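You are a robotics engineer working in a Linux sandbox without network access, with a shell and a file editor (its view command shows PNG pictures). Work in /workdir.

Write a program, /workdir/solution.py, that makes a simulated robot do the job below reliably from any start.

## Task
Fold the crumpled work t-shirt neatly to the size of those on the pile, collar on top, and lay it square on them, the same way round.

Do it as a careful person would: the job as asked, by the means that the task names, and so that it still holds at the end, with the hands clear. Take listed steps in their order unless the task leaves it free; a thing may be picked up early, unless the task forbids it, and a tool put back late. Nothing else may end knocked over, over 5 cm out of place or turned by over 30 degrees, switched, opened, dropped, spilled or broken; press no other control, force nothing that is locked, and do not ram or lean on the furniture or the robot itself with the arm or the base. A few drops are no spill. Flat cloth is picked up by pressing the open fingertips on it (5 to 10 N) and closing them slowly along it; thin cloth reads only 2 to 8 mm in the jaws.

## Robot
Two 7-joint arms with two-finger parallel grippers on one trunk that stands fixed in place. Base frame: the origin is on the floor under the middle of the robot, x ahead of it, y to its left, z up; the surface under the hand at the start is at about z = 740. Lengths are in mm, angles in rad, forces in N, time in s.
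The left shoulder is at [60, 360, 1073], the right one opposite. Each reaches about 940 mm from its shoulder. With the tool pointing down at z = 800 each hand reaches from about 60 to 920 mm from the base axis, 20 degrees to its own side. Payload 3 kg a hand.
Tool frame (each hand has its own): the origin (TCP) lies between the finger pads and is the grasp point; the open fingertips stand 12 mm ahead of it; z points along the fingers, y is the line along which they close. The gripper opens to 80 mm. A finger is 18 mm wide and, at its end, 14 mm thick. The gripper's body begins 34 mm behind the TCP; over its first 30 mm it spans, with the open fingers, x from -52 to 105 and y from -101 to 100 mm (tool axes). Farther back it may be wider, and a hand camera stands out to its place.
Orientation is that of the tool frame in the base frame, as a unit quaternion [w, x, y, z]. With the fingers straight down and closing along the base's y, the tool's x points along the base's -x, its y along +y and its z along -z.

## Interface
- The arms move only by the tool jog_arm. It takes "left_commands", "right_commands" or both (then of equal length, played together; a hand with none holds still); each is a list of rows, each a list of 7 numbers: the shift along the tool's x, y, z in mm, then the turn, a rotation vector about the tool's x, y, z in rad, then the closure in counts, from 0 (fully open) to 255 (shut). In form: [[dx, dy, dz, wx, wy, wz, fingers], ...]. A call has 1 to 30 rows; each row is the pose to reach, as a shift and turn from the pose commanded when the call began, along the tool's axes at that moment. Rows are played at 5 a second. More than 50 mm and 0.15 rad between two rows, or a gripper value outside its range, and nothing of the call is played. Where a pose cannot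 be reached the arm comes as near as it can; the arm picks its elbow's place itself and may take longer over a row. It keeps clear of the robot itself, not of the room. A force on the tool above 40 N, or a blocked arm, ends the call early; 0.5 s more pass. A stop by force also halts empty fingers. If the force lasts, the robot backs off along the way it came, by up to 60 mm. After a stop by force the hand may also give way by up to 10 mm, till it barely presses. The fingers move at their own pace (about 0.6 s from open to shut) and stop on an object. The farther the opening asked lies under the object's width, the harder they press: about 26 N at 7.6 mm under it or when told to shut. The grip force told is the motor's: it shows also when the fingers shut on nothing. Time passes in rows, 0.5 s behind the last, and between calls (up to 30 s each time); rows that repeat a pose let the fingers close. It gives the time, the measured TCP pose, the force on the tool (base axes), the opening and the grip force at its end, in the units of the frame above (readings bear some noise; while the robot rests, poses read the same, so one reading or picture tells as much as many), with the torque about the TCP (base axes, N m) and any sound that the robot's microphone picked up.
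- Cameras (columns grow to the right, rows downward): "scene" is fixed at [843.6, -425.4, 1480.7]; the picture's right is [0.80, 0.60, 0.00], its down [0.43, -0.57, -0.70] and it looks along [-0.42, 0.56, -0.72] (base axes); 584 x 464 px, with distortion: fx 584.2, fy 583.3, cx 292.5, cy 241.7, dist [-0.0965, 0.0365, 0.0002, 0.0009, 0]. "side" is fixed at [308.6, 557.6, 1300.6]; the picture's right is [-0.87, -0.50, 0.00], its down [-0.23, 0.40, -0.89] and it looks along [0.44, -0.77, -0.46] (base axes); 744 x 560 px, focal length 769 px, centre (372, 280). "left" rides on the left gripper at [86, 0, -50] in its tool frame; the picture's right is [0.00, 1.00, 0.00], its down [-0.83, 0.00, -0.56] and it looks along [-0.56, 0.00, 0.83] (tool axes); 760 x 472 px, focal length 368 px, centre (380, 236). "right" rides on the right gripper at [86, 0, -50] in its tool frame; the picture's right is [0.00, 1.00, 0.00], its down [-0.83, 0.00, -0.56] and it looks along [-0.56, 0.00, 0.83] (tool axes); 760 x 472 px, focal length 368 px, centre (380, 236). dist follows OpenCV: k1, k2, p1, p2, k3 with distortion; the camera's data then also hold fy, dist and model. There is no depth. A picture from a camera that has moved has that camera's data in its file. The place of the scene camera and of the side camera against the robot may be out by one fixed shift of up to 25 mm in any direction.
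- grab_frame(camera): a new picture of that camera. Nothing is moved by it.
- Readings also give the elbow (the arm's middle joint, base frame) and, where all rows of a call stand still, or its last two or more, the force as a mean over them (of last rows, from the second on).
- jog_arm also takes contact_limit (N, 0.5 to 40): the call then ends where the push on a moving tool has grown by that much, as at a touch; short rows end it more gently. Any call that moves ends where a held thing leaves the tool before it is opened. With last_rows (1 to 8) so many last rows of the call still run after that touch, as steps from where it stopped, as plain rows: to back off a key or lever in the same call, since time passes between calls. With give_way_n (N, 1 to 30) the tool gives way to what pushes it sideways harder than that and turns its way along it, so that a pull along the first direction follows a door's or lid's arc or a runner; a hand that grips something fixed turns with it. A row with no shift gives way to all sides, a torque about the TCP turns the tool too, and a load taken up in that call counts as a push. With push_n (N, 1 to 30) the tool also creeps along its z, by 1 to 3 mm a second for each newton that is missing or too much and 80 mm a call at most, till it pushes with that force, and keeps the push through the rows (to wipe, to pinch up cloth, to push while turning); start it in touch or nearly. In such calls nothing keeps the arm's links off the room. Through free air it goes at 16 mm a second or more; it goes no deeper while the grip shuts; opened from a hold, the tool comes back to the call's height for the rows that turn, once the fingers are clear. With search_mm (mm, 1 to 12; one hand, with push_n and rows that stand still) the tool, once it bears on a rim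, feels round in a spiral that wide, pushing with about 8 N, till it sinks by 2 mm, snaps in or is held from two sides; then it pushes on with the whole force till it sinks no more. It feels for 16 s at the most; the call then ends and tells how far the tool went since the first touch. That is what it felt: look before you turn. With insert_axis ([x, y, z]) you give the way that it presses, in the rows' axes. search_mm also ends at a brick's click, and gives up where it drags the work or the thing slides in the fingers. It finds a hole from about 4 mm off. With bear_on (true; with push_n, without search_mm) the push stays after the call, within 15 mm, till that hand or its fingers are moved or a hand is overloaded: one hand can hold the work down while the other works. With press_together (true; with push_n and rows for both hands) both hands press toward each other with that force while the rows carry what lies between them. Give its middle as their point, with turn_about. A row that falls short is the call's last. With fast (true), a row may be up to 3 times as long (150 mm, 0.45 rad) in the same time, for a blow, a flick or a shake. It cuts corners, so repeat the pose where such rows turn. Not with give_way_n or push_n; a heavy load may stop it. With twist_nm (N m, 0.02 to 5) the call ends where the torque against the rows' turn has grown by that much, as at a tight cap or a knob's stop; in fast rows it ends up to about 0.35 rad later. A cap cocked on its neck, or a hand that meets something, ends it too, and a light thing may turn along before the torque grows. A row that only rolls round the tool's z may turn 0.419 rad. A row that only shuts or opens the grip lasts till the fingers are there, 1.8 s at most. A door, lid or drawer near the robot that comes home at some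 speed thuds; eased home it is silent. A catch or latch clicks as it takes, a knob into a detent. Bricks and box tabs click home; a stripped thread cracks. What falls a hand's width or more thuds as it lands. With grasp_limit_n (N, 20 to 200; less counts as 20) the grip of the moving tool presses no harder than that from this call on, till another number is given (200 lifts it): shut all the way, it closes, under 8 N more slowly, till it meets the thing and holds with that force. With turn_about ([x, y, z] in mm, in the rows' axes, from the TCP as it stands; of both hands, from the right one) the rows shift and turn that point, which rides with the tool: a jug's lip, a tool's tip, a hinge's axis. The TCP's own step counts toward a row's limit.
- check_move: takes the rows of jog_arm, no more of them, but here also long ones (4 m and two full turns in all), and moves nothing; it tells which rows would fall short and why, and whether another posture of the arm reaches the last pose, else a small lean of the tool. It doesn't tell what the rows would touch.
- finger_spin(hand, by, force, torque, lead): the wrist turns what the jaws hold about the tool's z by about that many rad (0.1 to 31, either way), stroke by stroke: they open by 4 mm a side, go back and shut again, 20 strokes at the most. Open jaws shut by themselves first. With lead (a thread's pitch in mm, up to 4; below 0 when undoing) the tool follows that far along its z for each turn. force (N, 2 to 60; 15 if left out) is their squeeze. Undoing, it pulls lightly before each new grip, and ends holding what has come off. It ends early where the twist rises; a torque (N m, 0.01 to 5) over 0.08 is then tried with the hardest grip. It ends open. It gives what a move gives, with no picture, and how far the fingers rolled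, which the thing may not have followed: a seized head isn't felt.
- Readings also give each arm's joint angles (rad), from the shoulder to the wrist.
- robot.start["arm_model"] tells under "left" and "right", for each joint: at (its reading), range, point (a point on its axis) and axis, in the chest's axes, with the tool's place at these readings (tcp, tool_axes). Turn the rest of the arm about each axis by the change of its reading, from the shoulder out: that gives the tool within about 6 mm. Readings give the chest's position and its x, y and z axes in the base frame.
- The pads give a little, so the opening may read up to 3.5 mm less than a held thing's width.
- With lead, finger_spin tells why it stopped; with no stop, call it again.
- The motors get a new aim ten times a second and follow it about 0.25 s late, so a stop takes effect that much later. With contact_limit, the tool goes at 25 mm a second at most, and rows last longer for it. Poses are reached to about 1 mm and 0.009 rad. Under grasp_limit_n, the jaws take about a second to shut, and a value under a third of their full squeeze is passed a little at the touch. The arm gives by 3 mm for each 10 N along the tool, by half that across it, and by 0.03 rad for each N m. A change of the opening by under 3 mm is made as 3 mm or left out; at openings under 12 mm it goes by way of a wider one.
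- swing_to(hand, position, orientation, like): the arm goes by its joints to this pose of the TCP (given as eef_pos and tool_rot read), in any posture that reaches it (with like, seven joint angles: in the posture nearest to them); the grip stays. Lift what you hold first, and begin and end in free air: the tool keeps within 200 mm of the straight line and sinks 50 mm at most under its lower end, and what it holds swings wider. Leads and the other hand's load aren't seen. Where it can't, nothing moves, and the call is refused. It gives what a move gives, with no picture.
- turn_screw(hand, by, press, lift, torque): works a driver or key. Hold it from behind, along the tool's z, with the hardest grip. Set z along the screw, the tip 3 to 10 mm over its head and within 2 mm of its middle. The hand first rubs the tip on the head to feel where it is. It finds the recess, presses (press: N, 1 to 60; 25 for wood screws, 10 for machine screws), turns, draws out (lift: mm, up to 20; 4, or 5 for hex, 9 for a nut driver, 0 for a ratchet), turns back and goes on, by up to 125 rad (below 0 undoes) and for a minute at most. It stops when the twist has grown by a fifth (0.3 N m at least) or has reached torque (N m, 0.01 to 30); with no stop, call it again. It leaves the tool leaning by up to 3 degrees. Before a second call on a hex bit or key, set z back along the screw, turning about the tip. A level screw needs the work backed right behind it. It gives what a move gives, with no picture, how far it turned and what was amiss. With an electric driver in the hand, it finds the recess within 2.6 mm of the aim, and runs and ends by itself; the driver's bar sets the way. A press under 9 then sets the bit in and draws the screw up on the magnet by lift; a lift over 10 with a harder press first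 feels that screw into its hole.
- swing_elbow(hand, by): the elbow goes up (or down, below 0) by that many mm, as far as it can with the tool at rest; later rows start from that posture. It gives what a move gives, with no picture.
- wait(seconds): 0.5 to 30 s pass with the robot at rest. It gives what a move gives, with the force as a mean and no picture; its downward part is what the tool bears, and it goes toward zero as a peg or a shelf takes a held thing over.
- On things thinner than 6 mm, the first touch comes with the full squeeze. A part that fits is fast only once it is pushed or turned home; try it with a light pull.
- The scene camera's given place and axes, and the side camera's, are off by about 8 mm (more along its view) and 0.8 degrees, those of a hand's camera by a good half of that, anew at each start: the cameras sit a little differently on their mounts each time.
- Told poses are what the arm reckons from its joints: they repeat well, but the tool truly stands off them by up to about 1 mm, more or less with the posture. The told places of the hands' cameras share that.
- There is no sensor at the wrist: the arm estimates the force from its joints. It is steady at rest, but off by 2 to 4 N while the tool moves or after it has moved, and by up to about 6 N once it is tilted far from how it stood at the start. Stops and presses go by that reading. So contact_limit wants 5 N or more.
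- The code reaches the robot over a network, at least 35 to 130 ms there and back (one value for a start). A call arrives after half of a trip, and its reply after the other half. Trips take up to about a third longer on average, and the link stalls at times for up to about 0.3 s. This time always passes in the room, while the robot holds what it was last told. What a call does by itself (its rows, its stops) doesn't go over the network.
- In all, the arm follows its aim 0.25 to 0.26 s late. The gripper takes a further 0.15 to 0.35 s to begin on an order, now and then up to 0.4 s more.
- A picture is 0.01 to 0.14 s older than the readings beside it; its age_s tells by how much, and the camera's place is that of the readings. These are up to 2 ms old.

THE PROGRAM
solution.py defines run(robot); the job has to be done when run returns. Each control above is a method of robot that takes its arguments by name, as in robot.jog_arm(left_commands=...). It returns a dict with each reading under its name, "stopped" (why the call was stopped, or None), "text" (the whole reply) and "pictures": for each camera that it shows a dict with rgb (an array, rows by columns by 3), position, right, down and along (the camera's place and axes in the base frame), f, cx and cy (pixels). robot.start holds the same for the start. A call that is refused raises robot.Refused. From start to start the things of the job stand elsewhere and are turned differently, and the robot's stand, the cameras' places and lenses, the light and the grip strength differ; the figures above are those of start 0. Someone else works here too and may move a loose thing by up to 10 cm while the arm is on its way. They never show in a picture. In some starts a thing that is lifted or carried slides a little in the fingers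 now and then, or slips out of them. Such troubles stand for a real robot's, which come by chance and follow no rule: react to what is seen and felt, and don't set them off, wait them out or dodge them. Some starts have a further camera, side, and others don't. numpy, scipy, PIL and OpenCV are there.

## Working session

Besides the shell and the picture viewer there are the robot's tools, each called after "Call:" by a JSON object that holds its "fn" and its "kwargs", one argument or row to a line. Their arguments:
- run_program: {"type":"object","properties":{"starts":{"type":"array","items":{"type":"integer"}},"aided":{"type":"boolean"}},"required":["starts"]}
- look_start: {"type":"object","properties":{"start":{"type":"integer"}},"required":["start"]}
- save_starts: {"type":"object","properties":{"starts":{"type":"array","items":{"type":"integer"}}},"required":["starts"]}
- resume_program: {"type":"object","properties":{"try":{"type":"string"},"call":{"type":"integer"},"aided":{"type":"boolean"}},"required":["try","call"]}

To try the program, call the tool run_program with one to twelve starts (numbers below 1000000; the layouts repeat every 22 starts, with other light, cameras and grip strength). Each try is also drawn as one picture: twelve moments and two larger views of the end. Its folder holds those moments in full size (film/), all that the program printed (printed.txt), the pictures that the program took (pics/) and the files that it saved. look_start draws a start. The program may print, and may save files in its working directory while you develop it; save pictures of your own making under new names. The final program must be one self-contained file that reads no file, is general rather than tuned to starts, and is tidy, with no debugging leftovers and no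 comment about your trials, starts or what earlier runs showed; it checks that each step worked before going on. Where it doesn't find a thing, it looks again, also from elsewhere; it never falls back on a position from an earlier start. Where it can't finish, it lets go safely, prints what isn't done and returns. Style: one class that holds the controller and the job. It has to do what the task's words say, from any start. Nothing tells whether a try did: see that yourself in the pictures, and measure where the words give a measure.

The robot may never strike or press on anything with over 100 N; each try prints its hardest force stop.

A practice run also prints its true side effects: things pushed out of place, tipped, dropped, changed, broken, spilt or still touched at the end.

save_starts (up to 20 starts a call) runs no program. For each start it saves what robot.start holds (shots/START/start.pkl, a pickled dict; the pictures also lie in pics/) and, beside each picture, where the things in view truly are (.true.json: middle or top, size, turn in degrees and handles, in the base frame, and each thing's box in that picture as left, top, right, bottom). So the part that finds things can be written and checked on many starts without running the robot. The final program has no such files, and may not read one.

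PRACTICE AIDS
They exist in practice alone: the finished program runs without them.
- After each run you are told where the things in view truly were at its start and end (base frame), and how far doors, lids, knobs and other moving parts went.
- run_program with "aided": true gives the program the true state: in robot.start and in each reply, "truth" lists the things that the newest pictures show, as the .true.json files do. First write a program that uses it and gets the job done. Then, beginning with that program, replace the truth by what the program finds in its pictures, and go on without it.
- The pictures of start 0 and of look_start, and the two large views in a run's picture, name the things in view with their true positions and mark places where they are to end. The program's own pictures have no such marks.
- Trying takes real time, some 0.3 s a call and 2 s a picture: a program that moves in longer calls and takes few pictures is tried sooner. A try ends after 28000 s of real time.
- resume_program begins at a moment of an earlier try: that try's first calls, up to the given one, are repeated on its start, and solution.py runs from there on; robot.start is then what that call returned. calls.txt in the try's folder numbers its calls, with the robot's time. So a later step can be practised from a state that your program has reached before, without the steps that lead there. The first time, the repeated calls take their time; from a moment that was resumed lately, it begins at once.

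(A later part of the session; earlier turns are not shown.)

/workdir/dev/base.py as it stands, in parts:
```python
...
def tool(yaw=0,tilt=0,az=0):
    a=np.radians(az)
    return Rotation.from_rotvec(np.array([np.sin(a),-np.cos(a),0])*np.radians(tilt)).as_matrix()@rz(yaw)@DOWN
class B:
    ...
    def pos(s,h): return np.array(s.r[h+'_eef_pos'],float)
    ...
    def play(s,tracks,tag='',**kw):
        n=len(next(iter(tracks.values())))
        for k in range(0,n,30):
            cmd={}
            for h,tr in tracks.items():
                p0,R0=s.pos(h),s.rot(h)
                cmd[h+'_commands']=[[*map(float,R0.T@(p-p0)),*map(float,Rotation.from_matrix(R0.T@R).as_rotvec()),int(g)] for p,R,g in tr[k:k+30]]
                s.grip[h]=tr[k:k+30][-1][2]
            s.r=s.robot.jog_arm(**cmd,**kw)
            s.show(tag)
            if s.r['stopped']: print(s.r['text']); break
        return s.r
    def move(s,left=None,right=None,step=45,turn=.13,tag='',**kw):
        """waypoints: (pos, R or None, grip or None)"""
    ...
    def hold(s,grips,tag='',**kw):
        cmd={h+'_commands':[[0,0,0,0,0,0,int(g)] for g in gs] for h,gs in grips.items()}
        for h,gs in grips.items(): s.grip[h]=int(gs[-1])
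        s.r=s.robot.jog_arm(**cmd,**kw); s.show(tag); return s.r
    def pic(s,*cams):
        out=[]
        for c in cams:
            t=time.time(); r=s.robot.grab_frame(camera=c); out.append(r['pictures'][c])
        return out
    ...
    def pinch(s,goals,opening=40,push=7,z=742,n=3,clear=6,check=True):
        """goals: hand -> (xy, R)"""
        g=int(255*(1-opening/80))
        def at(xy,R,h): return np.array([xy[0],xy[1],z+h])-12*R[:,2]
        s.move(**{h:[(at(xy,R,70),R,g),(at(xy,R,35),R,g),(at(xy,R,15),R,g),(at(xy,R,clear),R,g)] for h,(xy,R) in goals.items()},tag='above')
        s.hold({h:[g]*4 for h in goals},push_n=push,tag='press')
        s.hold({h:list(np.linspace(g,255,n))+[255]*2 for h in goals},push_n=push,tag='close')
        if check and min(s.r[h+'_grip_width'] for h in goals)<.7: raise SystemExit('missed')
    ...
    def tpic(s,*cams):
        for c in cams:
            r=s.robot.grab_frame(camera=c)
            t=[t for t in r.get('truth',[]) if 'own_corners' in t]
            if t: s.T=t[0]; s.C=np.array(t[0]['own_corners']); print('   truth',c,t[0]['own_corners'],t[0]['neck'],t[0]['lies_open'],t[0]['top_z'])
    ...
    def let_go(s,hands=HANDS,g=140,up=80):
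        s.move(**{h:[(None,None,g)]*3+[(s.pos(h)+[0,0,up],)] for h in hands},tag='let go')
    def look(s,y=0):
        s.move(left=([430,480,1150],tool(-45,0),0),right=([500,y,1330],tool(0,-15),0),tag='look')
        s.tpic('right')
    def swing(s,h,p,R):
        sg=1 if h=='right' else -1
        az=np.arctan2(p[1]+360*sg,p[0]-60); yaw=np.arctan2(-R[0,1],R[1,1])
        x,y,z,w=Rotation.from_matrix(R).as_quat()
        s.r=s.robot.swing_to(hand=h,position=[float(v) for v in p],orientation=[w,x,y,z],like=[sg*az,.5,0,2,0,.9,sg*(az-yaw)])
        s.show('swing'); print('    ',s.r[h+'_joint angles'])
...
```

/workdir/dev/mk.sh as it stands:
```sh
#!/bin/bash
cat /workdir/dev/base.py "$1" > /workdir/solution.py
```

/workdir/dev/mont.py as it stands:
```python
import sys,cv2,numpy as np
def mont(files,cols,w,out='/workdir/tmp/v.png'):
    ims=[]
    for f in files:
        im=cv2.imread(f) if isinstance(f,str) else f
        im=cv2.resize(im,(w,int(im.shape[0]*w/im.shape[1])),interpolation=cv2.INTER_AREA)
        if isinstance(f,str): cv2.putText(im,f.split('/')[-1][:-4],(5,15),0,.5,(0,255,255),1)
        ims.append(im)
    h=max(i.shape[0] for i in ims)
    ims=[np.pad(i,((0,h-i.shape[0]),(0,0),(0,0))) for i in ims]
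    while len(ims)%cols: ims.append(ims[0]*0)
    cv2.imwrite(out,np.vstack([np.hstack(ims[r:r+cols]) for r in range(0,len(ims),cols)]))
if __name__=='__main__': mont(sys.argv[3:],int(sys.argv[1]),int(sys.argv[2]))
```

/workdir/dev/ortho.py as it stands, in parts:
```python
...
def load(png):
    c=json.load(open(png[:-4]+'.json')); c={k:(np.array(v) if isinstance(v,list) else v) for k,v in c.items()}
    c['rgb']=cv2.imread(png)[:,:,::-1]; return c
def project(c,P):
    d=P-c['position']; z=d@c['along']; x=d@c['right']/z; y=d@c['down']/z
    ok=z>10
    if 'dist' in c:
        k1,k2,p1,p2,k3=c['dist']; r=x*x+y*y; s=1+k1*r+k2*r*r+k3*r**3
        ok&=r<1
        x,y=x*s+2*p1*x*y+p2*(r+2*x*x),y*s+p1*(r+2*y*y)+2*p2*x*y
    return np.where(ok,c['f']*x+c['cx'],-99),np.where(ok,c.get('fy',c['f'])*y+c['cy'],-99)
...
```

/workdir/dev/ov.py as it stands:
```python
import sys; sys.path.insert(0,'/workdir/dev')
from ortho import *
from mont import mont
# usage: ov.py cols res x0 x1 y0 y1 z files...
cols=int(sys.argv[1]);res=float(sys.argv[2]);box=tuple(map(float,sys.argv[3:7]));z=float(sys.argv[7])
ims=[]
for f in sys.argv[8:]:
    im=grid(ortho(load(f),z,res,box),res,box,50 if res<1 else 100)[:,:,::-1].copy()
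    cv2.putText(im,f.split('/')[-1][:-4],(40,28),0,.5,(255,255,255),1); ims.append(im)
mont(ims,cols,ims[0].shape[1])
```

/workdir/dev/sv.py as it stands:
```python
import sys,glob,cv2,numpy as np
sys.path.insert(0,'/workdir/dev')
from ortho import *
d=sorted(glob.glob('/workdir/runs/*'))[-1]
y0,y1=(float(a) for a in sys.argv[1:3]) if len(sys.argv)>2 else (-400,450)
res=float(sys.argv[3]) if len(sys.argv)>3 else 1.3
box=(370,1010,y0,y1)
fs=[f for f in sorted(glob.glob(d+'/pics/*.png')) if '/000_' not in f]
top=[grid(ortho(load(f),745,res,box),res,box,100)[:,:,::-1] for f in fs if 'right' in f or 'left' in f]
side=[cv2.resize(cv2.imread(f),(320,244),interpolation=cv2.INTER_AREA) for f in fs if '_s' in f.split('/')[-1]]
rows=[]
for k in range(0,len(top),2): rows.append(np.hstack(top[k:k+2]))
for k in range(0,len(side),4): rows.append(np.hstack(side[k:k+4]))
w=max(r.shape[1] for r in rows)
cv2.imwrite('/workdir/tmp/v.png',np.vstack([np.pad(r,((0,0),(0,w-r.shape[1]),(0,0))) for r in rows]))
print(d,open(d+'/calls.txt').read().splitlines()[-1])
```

View /workdir/tmp/v.png

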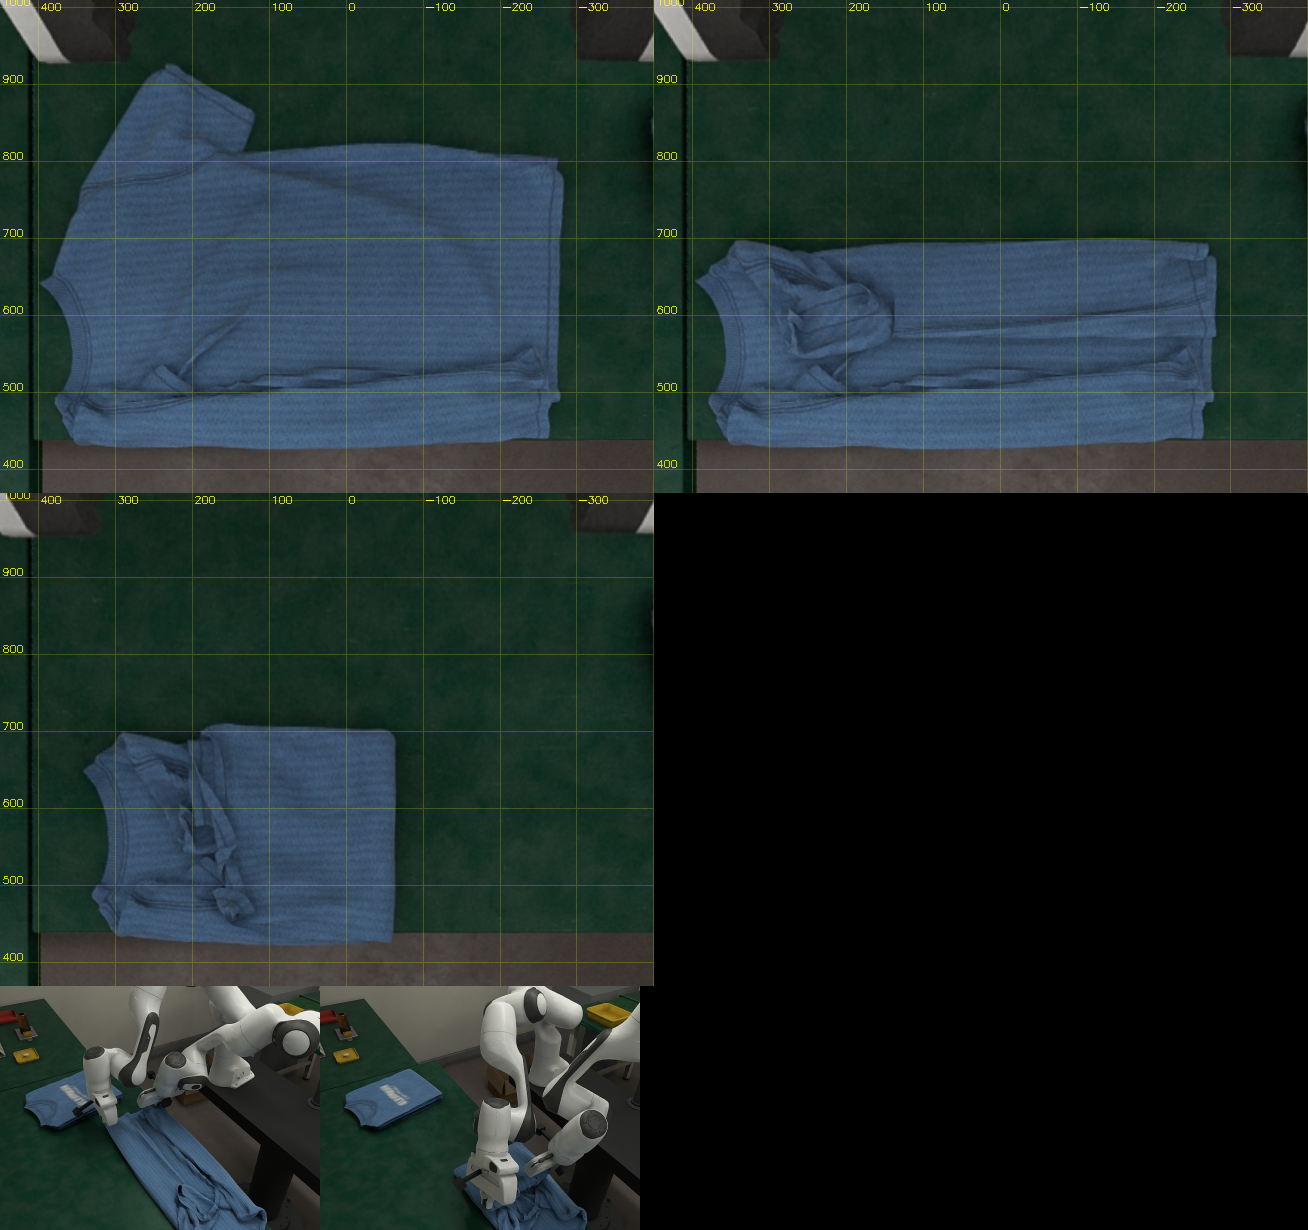

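```bash
cd /workdir; cat > dev/e29.py <<'E'
def run(robot):
    b=B(robot)
    RL,RR=tool(-179,0,0),tool(20,15,20)
    b.swing('right',[445,-250,900],RR); b.swing('left',[685,-52,840],RL)
    b.move(right=([445,-52,830],),tag='pre')
    if b.pos('right')[1]<-60: return
    b.pinch({'left':((685,-54),RL),'right':((445,-52),RR)},opening=56,n=3,z=748)
    def pair(x,y,z,a,tl,tr,w=120):
        c,s_=np.cos(np.radians(a)),np.sin(np.radians(a))
        return ([x+w*c,y+w*s_,z],tool(-179+a*.99,*tl)),([x-w*c,y-w*s_,z],tool(20+a*.78,*tr))
    def go(P,**k): b.move(left=[p[0] for p in P],right=[p[1] for p in P],**k)
    go([pair(565,-45,800,0,(0,0),(15,20)),pair(565,0,900,0,(0,0),(20,60)),pair(565,100,1050,10,(0,0),(25,70)),pair(565,130,1170,25,(0,0),(20,60))],step=30,tag='up')
    b.tpic('side')
    go([pair(580,80,1200,55,(0,0),(10,60)),pair(620,0,1200,90,(10,0),(10,0)),pair(850,0,1190,90,(35,0),(35,0))],step=35,tag='turn')
    b.tpic('side')
    go([pair(860,0,1130,90,(35,0),(35,0)),pair(800,0,1060,90,(25,0),(25,0)),pair(520,0,800,90,(0,0),(0,0)),pair(480,0,775,90,(0,0),(0,0))],step=25,tag='lay')
    b.let_go()
    b.look(0)
E
dev/mk.sh dev/e29.py
```

```text
(no output)
```

Call:
{"fn": "resume_program", "kwargs": {
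  "try": "038_start1",
  "call": 103,
  "aided": true
}}

```text
start 1: the program ran to its end; ended at 257 s after 14 calls; force stops 0; side effects: none; picture: runs/039_start1/film.png
truly, at the start (base frame, mm): blue work t-shirt middle [597.0, -1.0, 752.0], its own corners (two of the hem, then the upper outer ends) [[538.0, -256.0, 741.0], [691.0, -136.0, 742.0], [669.0, 151.0, 744.0], [567.0, -210.0, 741.0]], the middle of its top edge [706.0, 130.0, 742.0], 33% lying open
truly, at the end (base frame, mm): blue work t-shirt middle [653.0, -5.0, 756.0], its own corners (two of the hem, then the upper outer ends) [[719.0, 129.0, 747.0], [666.0, -96.0, 758.0], [766.0, -72.0, 762.0], [791.0, 49.0, 750.0]], the middle of its top edge [854.0, 4.0, 750.0], 34% lying open
[225.4 real 2] swing stop=None l:[430.4, 480.3, 1150.1] F[-0.3, 1.0, -1.1] w80.0 r:[444.5, -250.3, 900.2] F[0.5, 1.8, 1.1] w79.8
     [-0.325, -0.18, 0.73, 2.855, 0.595, 0.19, -0.515]
[228.5 real 4] swing stop=None l:[684.4, -52.3, 840.1] F[-0.4, 0.9, -0.9] w80.0 r:[444.5, -250.6, 900.3] F[0.5, 0.6, 0.0] w79.8
     [0.555, 0.908, 0.042, 1.281, -0.045, 0.955, -2.519]
[230.6 real 5] pre stop=None l:[684.5, -51.5, 840.6] F[-1.0, -0.2, -0.7] w80.0 r:[446.3, -51.3, 829.0] F[-1.3, -1.3, 1.7] w79.8
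[232.0 real 8] above stop=None l:[685.2, -54.6, 766.2] F[-0.5, 0.0, -0.9] w56.0 r:[442.1, -53.6, 765.7] F[0.6, -0.8, 2.8] w55.8
[233.3 real 15] press stop=None l:[686.3, -54.6, 758.9] F[-1.1, 0.8, 4.8] w56.2 r:[442.8, -52.8, 762.0] F[-0.8, 0.1, 1.2] w55.8
[236.1 real 30] close stop=None l:[687.0, -54.2, 758.2] F[0.1, 1.3, 7.1] w4.2 r:[444.0, -52.2, 759.2] F[-1.4, -1.6, 6.8] w5.7
[240.2 real 62] up stop=None l:[672.3, 180.6, 1165.3] F[0.8, 1.2, -2.6] w3.4 r:[459.4, 79.1, 1167.5] F[-0.7, 0.5, -0.8] w5.5
   truth side [[670.0, 195.0, 893.0], [483.0, 122.0, 940.0], [519.0, 93.0, 866.0], [597.0, 155.0, 835.0]] [584.0, 135.0, 762.0] 0.08 1174.0
[245.0 real 89] turn stop=None l:[850.4, 120.3, 1190.6] F[0.2, 0.8, -2.2] w3.2 r:[849.6, -118.1, 1192.9] F[-0.3, -1.2, -1.2] w5.3
   truth side [[847.0, 132.0, 919.0], [837.0, -88.0, 953.0], [876.0, -64.0, 884.0], [840.0, 48.0, 861.0]] [851.0, 18.0, 793.0] 0.08 1198.0
[250.7 real 127] lay stop=None l:[482.7, 119.2, 773.6] F[1.3, -0.2, -1.0] w3.1 r:[480.5, -119.3, 775.3] F[2.4, 0.1, 2.2] w5.5
[252.6 real 137] let go stop=None l:[481.7, 118.6, 852.8] F[-0.2, -1.0, -2.2] w36.1 r:[480.9, -120.0, 854.9] F[0.0, 0.0, -0.4] w36.4
[256.6 real 140] look stop=None l:[430.8, 479.3, 1151.1] F[0.4, 0.0, -2.5] w80.0 r:[500.4, 0.6, 1329.9] F[-0.9, -0.3, -0.9] w80.0
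   truth right [[719.0, 129.0, 747.0], [666.0, -96.0, 758.0], [766.0, -72.0, 762.0], [791.0, 49.0, 750.0]] [854.0, 4.0, 750.0] 0.34 786.0
```

```bash
cd /workdir; python3 dev/sv.py -750 400 1.6
```

```text
/workdir/runs/039_start1 117 256.7 s grab_frame
```

View /workdir/tmp/v.png

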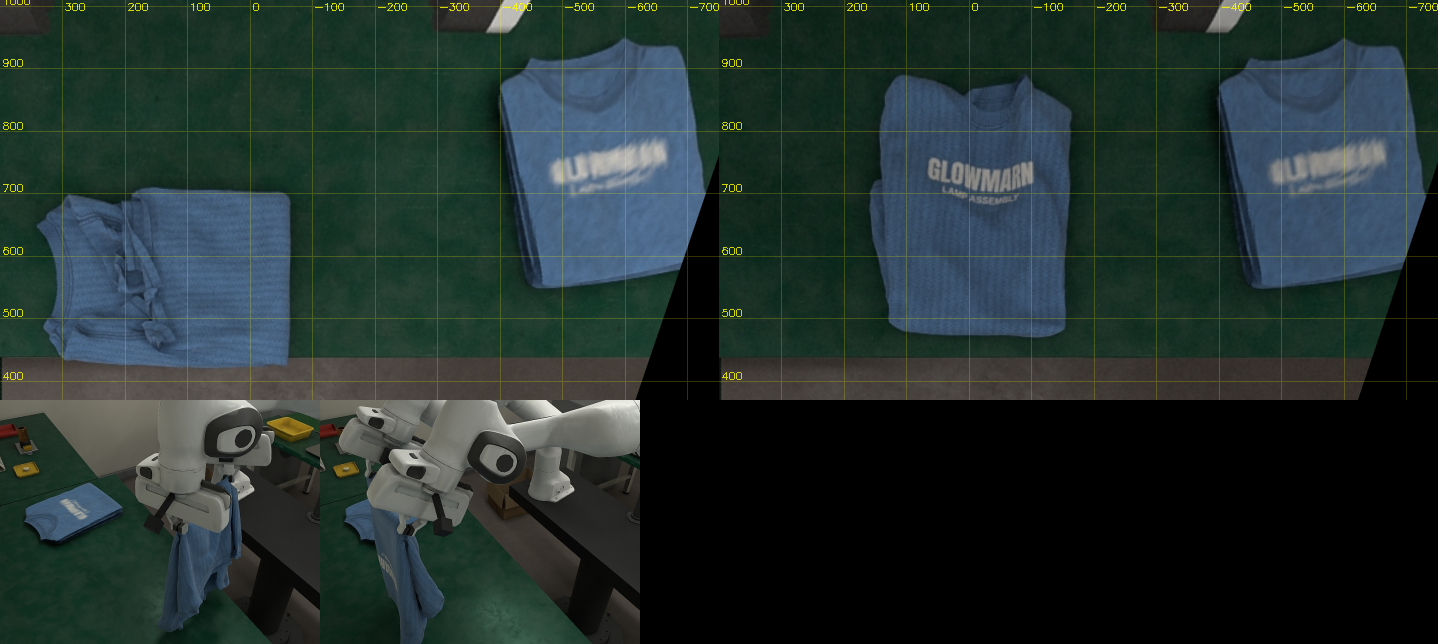

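```bash
cd /workdir; python3 dev/ov.py 1 0.7 440 940 -220 220 755 $(ls runs/039_start1/pics/*_right.png | tail -1); cp tmp/v.png tmp/a.png;  python3 dev/ov.py 1 0.7 400 900 -100 420 755 $(ls runs/038_start1/pics/*_right.png | tail -2 | head -1); python3 -c "
import cv2,numpy as np
a=cv2.imread('/workdir/tmp/a.png');b=cv2.imread('/workdir/tmp/v.png')
cv2.imwrite('/workdir/tmp/v.png',cv2.convertScaleAbs(np.hstack([a,b]),alpha=1.5))"
```

```text
(no output)
```

View /workdir/tmp/v.png

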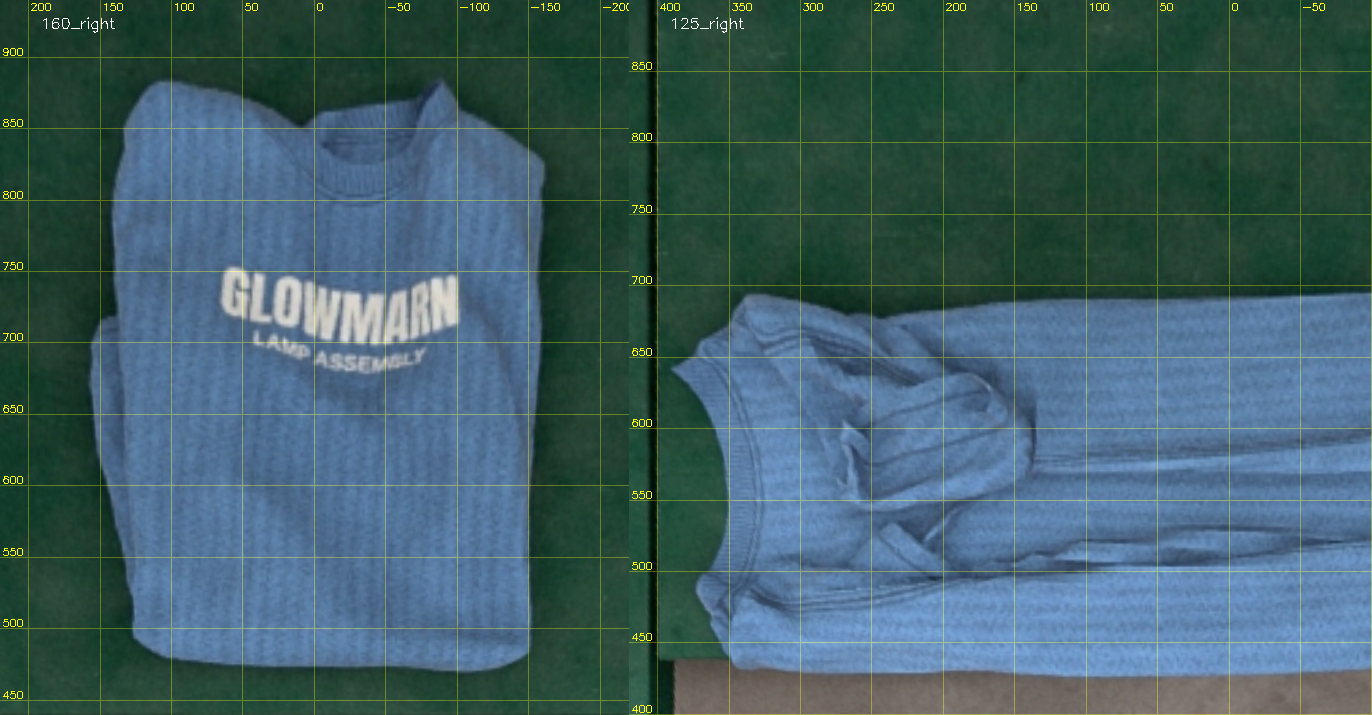

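```bash
cd /workdir; cat > dev/e30.py <<'E'
def run(robot):
    b=B(robot)
    R=tool(0)
    b.move(right=[([720,-540,900],R,0),([720,-540,797],)],tag='pre')
    b.hold({'right':[0]*5},push_n=15,tag='press')
    b.move(right=(b.pos('right')+[-40,60,0],),step=12,push_n=15,tag='drag')
    b.move(right=(b.pos('right')+[-20,60,0],tool(-11)),step=12,push_n=15,tag='drag')
    b.move(right=[(b.pos('right')+[0,0,60],),([480,-300,1200],tool(0,-15))],tag='off')
    r=robot.grab_frame(camera='right'); print(r['truth'])
    robot.grab_frame(camera='side')
E
dev/mk.sh dev/e30.py
```

```text
(no output)
```

Call:
{"fn": "run_program", "kwargs": {
  "starts": [1],
  "aided": true
}}

```text
start 1: the program ran to its end; ended at 10 s after 7 calls; force stops 2, the hardest at 40 N; side effects: none; picture: runs/040_start1/film.png
truly, at the start (base frame, mm): blue work t-shirt middle [597.0, -1.0, 752.0], its own corners (two of the hem, then the upper outer ends) [[538.0, -256.0, 741.0], [691.0, -136.0, 742.0], [669.0, 151.0, 744.0], [567.0, -210.0, 741.0]], the middle of its top edge [706.0, 130.0, 742.0], 33% lying open
truly, at the end (base frame, mm): blue work t-shirt middle [597.0, -1.0, 752.0], its own corners (two of the hem, then the upper outer ends) [[538.0, -256.0, 741.0], [691.0, -136.0, 742.0], [669.0, 151.0, 744.0], [567.0, -210.0, 741.0]], the middle of its top edge [706.0, 130.0, 742.0], 33% lying open
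.099, 1.81, -0.035, 1.028, 0.319]
left_elbow: [227.9, 316.0, 1350.2]
right_eef_pos: [711.1, -526.7, 789.3]
right_tool_rot: [0.002, 0.003, 1.0, 0.0]
right_ft_force: [-0.4, 0.4, 4.3]
right_wrist_torque: [-0.03, -0.02, -0.09]
right_grip_width: 80.0
right_grasp_force: 0.1
right_joint angles: [-0.195, 0.768, -0.061, 1.698, 0.068, 0.675, -0.288]
right_elbow: [332.0, -418.8, 1243.0]
right joints allow a turn about the tool's z of: [2.793, -3.84]
chest position: [0.0, 0.2, 1072.9]
chest axes: [[1.0, 0.0, 0.0001], [0.0, 1.0, -0.0001], [-0.0001, 0.0001, 1.0]]
stops so far: 1, the hardest at 40 N
stopped in row 4 (right hand): the force on the tool passed its limit at 40 N (the readings are from after the stop); the commanded pose is now the measured one
[6.8 real 7] drag stop=stopped in row 3 (right hand): the force on the tool passed its limit at 40 N (the readings are from after the stop); the commanded pose is now the measured one l:[664.9, 174.8, 1015.0] F[0.4, -0.3, -1.0] w80.0 r:[708.5, -518.2, 789.4] F[-3.2, 0.6, 4.4] w80.0
clock: 6.8
left_eef_pos: [664.9, 174.8, 1015.0]
left_tool_rot: [0.0, 0.0, 1.0, 0.0]
left_ft_force: [0.4, -0.3, -1.0]
left_wrist_torque: [0.1, -0.07, 0.11]
left_grip_width: 80.0
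left_grasp_force: 0.0
left_joint angles: [0.206, 0.305, 0.099, 1.81, -0.035, 1.028, 0.319]
left_elbow: [227.9, 316.0, 1350.2]
right_eef_pos: [708.5, -518.2, 789.4]
right_tool_rot: [0.0, 0.02, 1.0, 0.0]
right_ft_force: [-3.2, 0.6, 4.4]
right_wrist_torque: [-0.27, -0.09, -0.13]
right_grip_width: 80.0
right_grasp_force: 0.1
right_joint angles: [-0.178, 0.757, -0.066, 1.717, 0.075, 0.67, -0.244]
right_elbow: [332.1, -414.0, 1246.0]
right joints allow a turn about the tool's z of: [2.793, -3.84]
chest position: [0.0, 0.2, 1072.9]
chest axes: [[1.0, 0.0, 0.0001], [0.0, 1.0, -0.0001], [-0.0001, 0.0001, 1.0]]
stops so far: 2, the hardest at 40 N
stopped in row 3 (right hand): the force on the tool passed its limit at 40 N (the readings are from after the stop); the commanded pose is now the measured one
[10.0 real 9] off stop=None l:[665.2, 174.2, 1014.6] F[-0.1, 0.7, -0.8] w80.0 r:[478.5, -299.7, 1197.4] F[-0.3, -0.2, -0.2] w80.0
[{'name': 'blue work t-shirt', 'centre': [597.0, -1.0, 752.0], 'corners': [[722.0, 208.0, 742.0], [565.0, 285.0, 758.0], [469.0, -231.0, 750.0], [681.0, -240.0, 753.0]], 'top_z': 792.0, 'own_corners': [[538.0, -256.0, 741.0], [691.0, -136.0, 742.0], [669.0, 151.0, 744.0], [567.0, -210.0, 741.0]], 'lies_open': 0.33, 'neck': [706.0, 130.0, 742.0]}]
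```

```bash
cd /workdir; d=$(ls -d runs/* | tail -1); python3 dev/mont.py 2 700 $(ls $d/pics/*_right.png | tail -1) $(ls $d/pics/*_side.png | tail -1)
```

```text
(no output)
```

View /workdir/tmp/v.png

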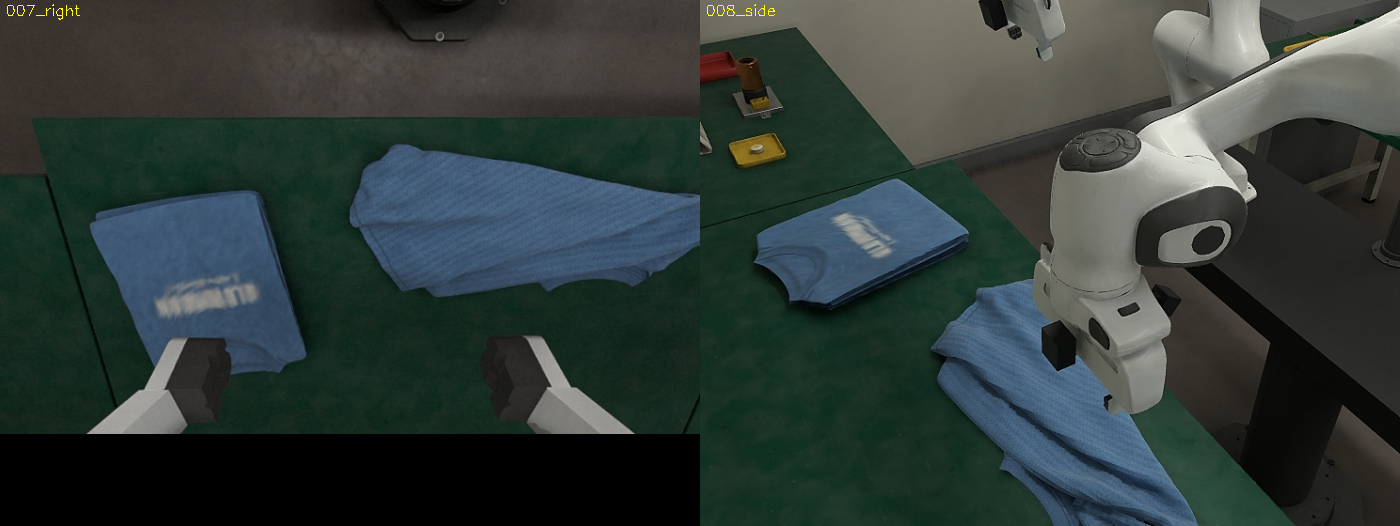

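```bash
cd /workdir; cat > dev/e31.py <<'E'
def run(robot):
    b=B(robot)
    b.move(right=([480,-450,1200],tool(0,-15)),tag='look'); b.pic('right')
    R=tool(101)
    d=np.array([-np.sin(np.radians(11)),np.cos(np.radians(11)),0])
    p=np.array([735,-542,757.])-175*d
    b.move(right=[(p+[0,0,120],R,0),(p,)],tag='pre')
    for k in range(1,7):
        b.move(right=(p+d*20*k,),step=5,tag='push',contact_limit=25)
        if b.r['stopped']: break
    b.move(right=[(b.pos('right')-10*d,),(b.pos('right')-10*d+[0,0,60],),([480,-450,1200],tool(0,-15))],tag='off')
    r=robot.grab_frame(camera='right'); print(r['truth'])
E
dev/mk.sh dev/e31.py; sed -i "s/if s.r\['stopped'\]: print(s.r\['text'\]); break/if s.r['stopped']: break/" dev/base.py; dev/mk.sh dev/e31.py
```

```text
(no output)
```

Call:
{"fn": "run_program", "kwargs": {
  "starts": [1],
  "aided": true
}}

```text
start 1: the program ran to its end; ended at 19 s after 11 calls; force stops 0; side effects: work pile was pushed out of place; picture: runs/041_start1/film.png
truly, at the start (base frame, mm): blue work t-shirt middle [597.0, -1.0, 752.0], its own corners (two of the hem, then the upper outer ends) [[538.0, -256.0, 741.0], [691.0, -136.0, 742.0], [669.0, 151.0, 744.0], [567.0, -210.0, 741.0]], the middle of its top edge [706.0, 130.0, 742.0], 33% lying open
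truly, at the end (base frame, mm): blue work t-shirt middle [597.0, -1.0, 752.0], its own corners (two of the hem, then the upper outer ends) [[538.0, -256.0, 741.0], [691.0, -136.0, 742.0], [669.0, 151.0, 744.0], [567.0, -210.0, 741.0]], the middle of its top edge [706.0, 130.0, 742.0], 33% lying open
[1.6 real 1] look stop=None l:[665.0, 174.5, 1015.0] F[0.7, 0.2, -0.6] w80.0 r:[479.9, -449.8, 1199.6] F[0.0, 1.7, -1.0] w80.0
[5.8 real 3] pre stop=None l:[665.1, 174.4, 1014.9] F[0.4, 0.5, -0.9] w80.0 r:[769.4, -713.6, 757.1] F[-0.5, -0.3, 0.4] w80.0
[7.3 real 5] push stop=None l:[665.0, 174.5, 1014.9] F[-0.2, 0.5, -0.8] w80.0 r:[764.6, -694.4, 757.7] F[0.4, -2.4, 0.5] w80.0
[8.9 real 6] push stop=None l:[665.1, 174.4, 1014.9] F[-0.3, 0.6, -0.7] w80.0 r:[760.5, -674.2, 756.6] F[1.1, -2.0, 0.0] w80.0
[10.2 real 8] push stop=None l:[665.1, 174.4, 1014.9] F[0.2, 0.5, -0.9] w80.0 r:[756.9, -654.6, 757.0] F[1.1, -2.9, 0.5] w80.0
[11.6 real 9] push stop=None l:[665.0, 174.5, 1014.9] F[0.2, 0.6, -0.9] w80.0 r:[752.7, -635.9, 757.3] F[0.3, -3.4, 0.0] w80.0
[13.2 real 11] push stop=None l:[665.0, 174.4, 1015.0] F[0.6, 0.7, -0.8] w80.0 r:[749.5, -615.7, 757.0] F[0.5, -1.8, 0.6] w80.0
[14.7 real 13] push stop=None l:[665.1, 174.4, 1014.9] F[0.6, 0.6, -0.9] w80.0 r:[745.8, -595.8, 757.3] F[0.0, -2.2, -0.2] w80.0
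[18.7 real 15] off stop=None l:[665.3, 174.3, 1014.7] F[1.0, 0.1, -0.7] w80.0 r:[479.9, -450.7, 1199.5] F[-0.1, 1.3, -0.8] w80.0
[{'name': 'blue work t-shirt', 'centre': [597.0, -1.0, 752.0], 'corners': [[722.0, 208.0, 742.0], [565.0, 285.0, 758.0], [469.0, -231.0, 750.0], [681.0, -240.0, 753.0]], 'top_z': 792.0, 'own_corners': [[538.0, -256.0, 741.0], [691.0, -136.0, 742.0], [669.0, 151.0, 744.0], [567.0, -210.0, 741.0]], 'lies_open': 0.33, 'neck': [706.0, 130.0, 742.0]}]
```

```bash
cd /workdir; d=$(ls -d runs/* | tail -1); python3 dev/ov.py 2 1.2 400 1000 -850 -200 779 $(ls $d/pics/*_right.png | tail -2)
```

```text
(no output)
```

View /workdir/tmp/v.png

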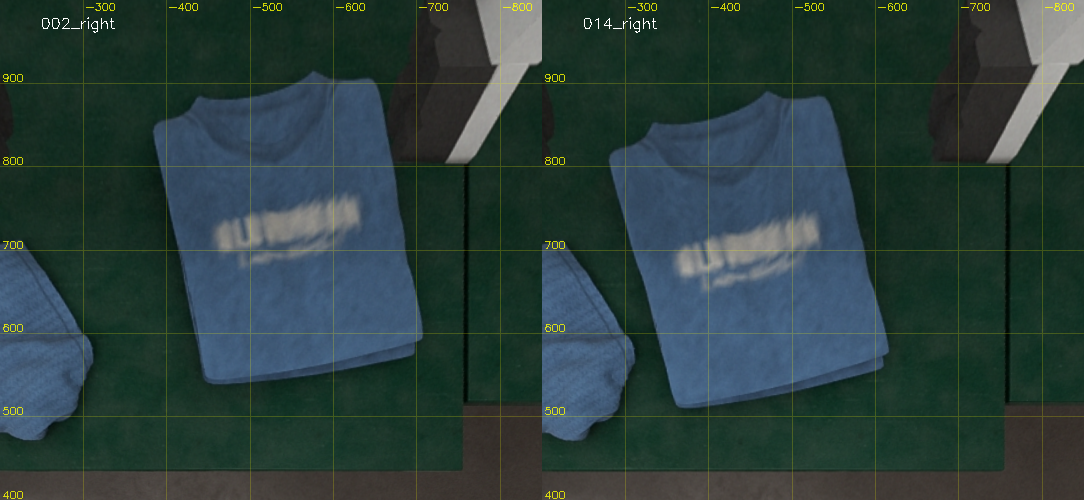

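```bash
cd /workdir; python3 - <<'E'
import json,glob
for n in list(range(25))+[45,100,1000]:
    seen=set()
    for f in sorted(glob.glob(f'shots/{n}/pics/*.true.json')):
        t=json.load(open(f))
        t=t if isinstance(t,list) else t.get('things',t)
        for o in t:
            if 'own_corners' not in o:
                o={k:v for k,v in o.items() if k!='box'}
                s=json.dumps(o)
                if s not in seen: seen.add(s); print(n,s[:260])
E
```

```text
0 {"name": "folded work t-shirt", "centre": [790.0, -491.0, 769.0], "size": [286.0, 372.0, 20.0], "yaw": -93.0, "tilt": 0, "foot_top_z": [760.0, 779.0]}
2 {"name": "folded work t-shirt", "centre": [728.0, -442.0, 769.0], "size": [286.0, 372.0, 20.0], "yaw": -90.0, "tilt": 0, "foot_top_z": [760.0, 779.0]}
2 {"name": "folded work t-shirt", "centre": [734.0, -450.0, 749.0], "size": [286.0, 372.0, 20.0], "yaw": -92.0, "tilt": 0, "foot_top_z": [736.0, 762.0]}
3 {"name": "folded work t-shirt", "centre": [754.0, -516.0, 769.0], "size": [286.0, 372.0, 20.0], "yaw": -89.0, "tilt": 0, "foot_top_z": [760.0, 779.0]}
3 {"name": "folded work t-shirt", "centre": [760.0, -523.0, 749.0], "size": [286.0, 372.0, 20.0], "yaw": -91.0, "tilt": 0, "foot_top_z": [736.0, 762.0]}
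4 {"name": "folded work t-shirt", "centre": [713.0, -377.0, 769.0], "size": [286.0, 372.0, 20.0], "yaw": -91.0, "tilt": 0, "foot_top_z": [760.0, 779.0]}
4 {"name": "folded work t-shirt", "centre": [719.0, -386.0, 749.0], "size": [286.0, 372.0, 20.0], "yaw": -93.0, "tilt": 0, "foot_top_z": [736.0, 762.0]}
5 {"name": "folded work t-shirt", "centre": [672.0, -542.0, 769.0], "size": [286.0, 372.0, 20.0], "yaw": -88.0, "tilt": 0, "foot_top_z": [760.0, 779.0]}
5 {"name": "folded work t-shirt", "centre": [677.0, -548.0, 749.0], "size": [286.0, 372.0, 20.0], "yaw": -90.0, "tilt": 0, "foot_top_z": [736.0, 762.0]}
6 {"name": "folded work t-shirt", "centre": [816.0, -445.0, 769.0], "size": [286.0, 372.0, 20.0], "yaw": -89.0, "tilt": 0, "foot_top_z": [760.0, 779.0]}
6 {"name": "folded work t-shirt", "centre": [822.0, -453.0, 749.0], "size": [286.0, 372.0, 20.0], "yaw": -91.0, "tilt": 0, "foot_top_z": [736.0, 762.0]}
7 {"name": "folded work t-shirt", "centre": [610.0, -510.0, 769.0], "size": [286.0, 372.0, 20.0], "yaw": -95.0, "tilt": 0, "foot_top_z": [760.0, 779.0]}
7 {"name": "folded work t-shirt", "centre": [615.0, -525.0, 749.0], "size": [286.0, 372.0, 20.0], "yaw": -97.0, "tilt": 0, "foot_top_z": [736.0, 762.0]}
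8 {"name": "folded work t-shirt", "centre": [759.0, -448.0, 769.0], "size": [286.0, 372.0, 20.0], "yaw": -100.0, "tilt": 0, "foot_top_z": [760.0, 779.0]}
8 {"name": "folded work t-shirt", "centre": [762.0, -457.0, 749.0], "size": [286.0, 372.0, 20.0], "yaw": -102.0, "tilt": 0, "foot_top_z": [736.0, 762.0]}
9 {"name": "folded work t-shirt", "centre": [684.0, -398.0, 769.0], "size": [286.0, 372.0, 20.0], "yaw": -96.0, "tilt": 0, "foot_top_z": [760.0, 779.0]}
9 {"name": "folded work t-shirt", "centre": [687.0, -412.0, 749.0], "size": [286.0, 372.0, 20.0], "yaw": -99.0, "tilt": 0, "foot_top_z": [736.0, 762.0]}
11 {"name": "folded work t-shirt", "centre": [683.0, -390.0, 769.0], "size": [286.0, 372.0, 20.0], "yaw": -95.0, "tilt": 0, "foot_top_z": [760.0, 779.0]}
11 {"name": "folded work t-shirt", "centre": [687.0, -405.0, 749.0], "size": [286.0, 372.0, 20.0], "yaw": -98.0, "tilt": 0, "foot_top_z": [736.0, 762.0]}
12 {"name": "spacer sleeve", "centre": [711.0, 634.0, 765.0], "size": [14.0, 14.0, 43.0], "yaw": -90.0, "tilt": 0, "foot_top_z": [744.0, 787.0]}
13 {"name": "folded work t-shirt", "centre": [653.0, -449.0, 769.0], "size": [286.0, 372.0, 20.0], "yaw": -86.0, "tilt": 0, "foot_top_z": [760.0, 779.0]}
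13 {"name": "folded work t-shirt", "centre": [658.0, -452.0, 749.0], "size": [286.0, 372.0, 20.0], "yaw": -88.0, "tilt": 0, "foot_top_z": [736.0, 762.0]}
14 {"name": "folded work t-shirt", "centre": [821.0, -526.0, 769.0], "size": [286.0, 372.0, 20.0], "yaw": -92.0, "tilt": 0, "foot_top_z": [760.0, 779.0]}
15 {"name": "folded work t-shirt", "centre": [800.0, -410.0, 769.0], "size": [286.0, 372.0, 20.0], "yaw": -82.0, "tilt": 0, "foot_top_z": [760.0, 779.0]}
15 {"name": "folded work t-shirt", "centre": [805.0, -410.0, 749.0], "size": [286.0, 372.0, 20.0], "yaw": -85.0, "tilt": 0, "foot_top_z": [736.0, 762.0]}
16 {"name": "folded work t-shirt", "centre": [724.0, -458.0, 769.0], "size": [286.0, 372.0, 20.0], "yaw": -94.0, "tilt": 0, "foot_top_z": [760.0, 779.0]}
16 {"name": "folded work t-shirt", "centre": [729.0, -472.0, 749.0], "size": [286.0, 372.0, 20.0], "yaw": -97.0, "tilt": 0, "foot_top_z": [736.0, 762.0]}
18 {"name": "folded work t-shirt", "centre": [716.0, -528.0, 769.0], "size": [286.0, 372.0, 20.0], "yaw": -87.0, "tilt": 0, "foot_top_z": [760.0, 779.0]}
19 {"name": "folded work t-shirt", "centre": [715.0, -432.0, 769.0], "size": [286.0, 372.0, 20.0], "yaw": -81.0, "tilt": 0, "foot_top_z": [760.0, 779.0]}
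19 {"name": "folded work t-shirt", "centre": [720.0, -430.0, 749.0], "size": [286.0, 372.0, 20.0], "yaw": -83.0, "tilt": 0, "foot_top_z": [736.0, 762.0]}
20 {"name": "folded work t-shirt", "centre": [778.0, -446.0, 769.0], "size": [286.0, 372.0, 20.0], "yaw": -85.0, "tilt": 0, "foot_top_z": [760.0, 779.0]}
20 {"name": "folded work t-shirt", "centre": [783.0, -449.0, 749.0], "size": [286.0, 372.0, 20.0], "yaw": -88.0, "tilt": 0, "foot_top_z": [736.0, 762.0]}
21 {"name": "folded work t-shirt", "centre": [785.0, -447.0, 769.0], "size": [286.0, 372.0, 20.0], "yaw": -91.0, "tilt": 0, "foot_top_z": [760.0, 779.0]}
21 {"name": "folded work t-shirt", "centre": [790.0, -457.0, 749.0], "size": [286.0, 372.0, 20.0], "yaw": -94.0, "tilt": 0, "foot_top_z": [736.0, 762.0]}
23 {"name": "folded work t-shirt", "centre": [735.0, -542.0, 769.0], "size": [286.0, 372.0, 20.0], "yaw": -79.0, "tilt": 0, "foot_top_z": [760.0, 779.0]}
23 {"name": "folded work t-shirt", "centre": [740.0, -542.0, 749.0], "size": [286.0, 372.0, 20.0], "yaw": -81.0, "tilt": 0, "foot_top_z": [736.0, 762.0]}
24 {"name": "folded work t-shirt", "centre": [728.0, -442.0, 769.0], "size": [286.0, 372.0, 20.0], "yaw": -90.0, "tilt": 0, "foot_top_z": [760.0, 779.0]}
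24 {"name": "folded work t-shirt", "centre": [734.0, -451.0, 749.0], "size": [286.0, 372.0, 20.0], "yaw": -92.0, "tilt": 0, "foot_top_z": [736.0, 762.0]}
45 {"name": "folded work t-shirt", "centre": [735.0, -543.0, 769.0], "size": [286.0, 372.0, 20.0], "yaw": -79.0, "tilt": 0, "foot_top_z": [760.0, 779.0]}
45 {"name": "folded work t-shirt", "centre": [740.0, -543.0, 749.0], "size": [286.0, 372.0, 20.0], "yaw": -82.0, "tilt": 0, "foot_top_z": [736.0, 762.0]}
100 {"name": "folded work t-shirt", "centre": [727.0, -533.0, 769.0], "size": [286.0, 372.0, 20.0], "yaw": -89.0, "tilt": 0, "foot_top_z": [760.0, 779.0]}
100 {"name": "folded work t-shirt", "centre": [734.0, -541.0, 749.0], "size": [286.0, 372.0, 20.0], "yaw": -92.0, "tilt": 0, "foot_top_z": [736.0, 762.0]}
```

```bash
cd /workdir; python3 - <<'E'
import sys,json,glob; sys.path.insert(0,'dev')
from ortho import *
ims=[]
for n in (4,9):
  for f in sorted(glob.glob(f'shots/{n}/pics/*.true.json')):
    t=json.load(open(f)); t=t if isinstance(t,list) else t.get('things',t)
    P=[o for o in t if o['name'].startswith('folded')]
    if not P: continue
    c=load(f.replace('.true.json','.png')); im=cv2.resize(c['rgb'][:,:,::-1],None,fx=2,fy=2)
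    print(f,P[0])
    o=P[0]; a=np.radians(o['yaw']); R=np.array([[np.cos(a),-np.sin(a)],[np.sin(a),np.cos(a)]])
    pts=np.array([[*(np.array(o['centre'][:2])+R@[sx*143,sy*186]),779] for sx,sy in((1,1),(1,-1),(-1,-1),(-1,1))])
    u,v=project(c,pts); q=(np.c_[u,v]*2).astype(int)
    cv2.polylines(im,[q],True,(0,0,255),1)
    x0,y0=np.maximum(q.min(0)-30,0); x1,y1=q.max(0)+40
    ims.append(im[y0:y1,x0:x1].copy())
from mont import mont
mont(ims[:4],2,700)
E
```

```text
shots/4/pics/000_left.true.json {'name': 'folded work t-shirt', 'centre': [713.0, -377.0, 769.0], 'size': [286.0, 372.0, 20.0], 'yaw': -91.0, 'tilt': 0, 'foot_top_z': [760.0, 779.0]}
shots/4/pics/000_right.true.json {'name': 'folded work t-shirt', 'centre': [713.0, -377.0, 769.0], 'size': [286.0, 372.0, 20.0], 'yaw': -91.0, 'tilt': 0, 'foot_top_z': [760.0, 779.0], 'box': [25, 0, 368, 292]}
shots/4/pics/000_scene.true.json {'name': 'folded work t-shirt', 'centre': [713.0, -377.0, 769.0], 'size': [286.0, 372.0, 20.0], 'yaw': -91.0, 'tilt': 0, 'foot_top_z': [760.0, 779.0], 'box': [100, 422, 254, 490]}
shots/4/pics/000_side.true.json {'name': 'folded work t-shirt', 'centre': [713.0, -377.0, 769.0], 'size': [286.0, 372.0, 20.0], 'yaw': -91.0, 'tilt': 0, 'foot_top_z': [760.0, 779.0], 'box': [49, 189, 275, 323]}
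shots/9/pics/000_left.true.json {'name': 'folded work t-shirt', 'centre': [684.0, -398.0, 769.0], 'size': [286.0, 372.0, 20.0], 'yaw': -96.0, 'tilt': 0, 'foot_top_z': [760.0, 779.0]}
shots/9/pics/000_right.true.json {'name': 'folded work t-shirt', 'centre': [684.0, -398.0, 769.0], 'size': [286.0, 372.0, 20.0], 'yaw': -96.0, 'tilt': 0, 'foot_top_z': [760.0, 779.0], 'box': [7, 45, 326, 334]}
shots/9/pics/000_scene.true.json {'name': 'folded work t-shirt', 'centre': [684.0, -398.0, 769.0], 'size': [286.0, 372.0, 20.0], 'yaw': -96.0, 'tilt': 0, 'foot_top_z': [760.0, 779.0], 'box': [-19, 125, 190, 288]}
shots/9/pics/000_side.true.json {'name': 'folded work t-shirt', 'centre': [684.0, -398.0, 769.0], 'size': [286.0, 372.0, 20.0], 'yaw': -96.0, 'tilt': 0, 'foot_top_z': [760.0, 779.0]}
```

View /workdir/tmp/v.png

```text
read_image /workdir/tmp/v.png failed: ret.returncode=1, ret.stderr=b'convert: the picture is 1400x9688 pixels; each side may be at most 4096\n'
```

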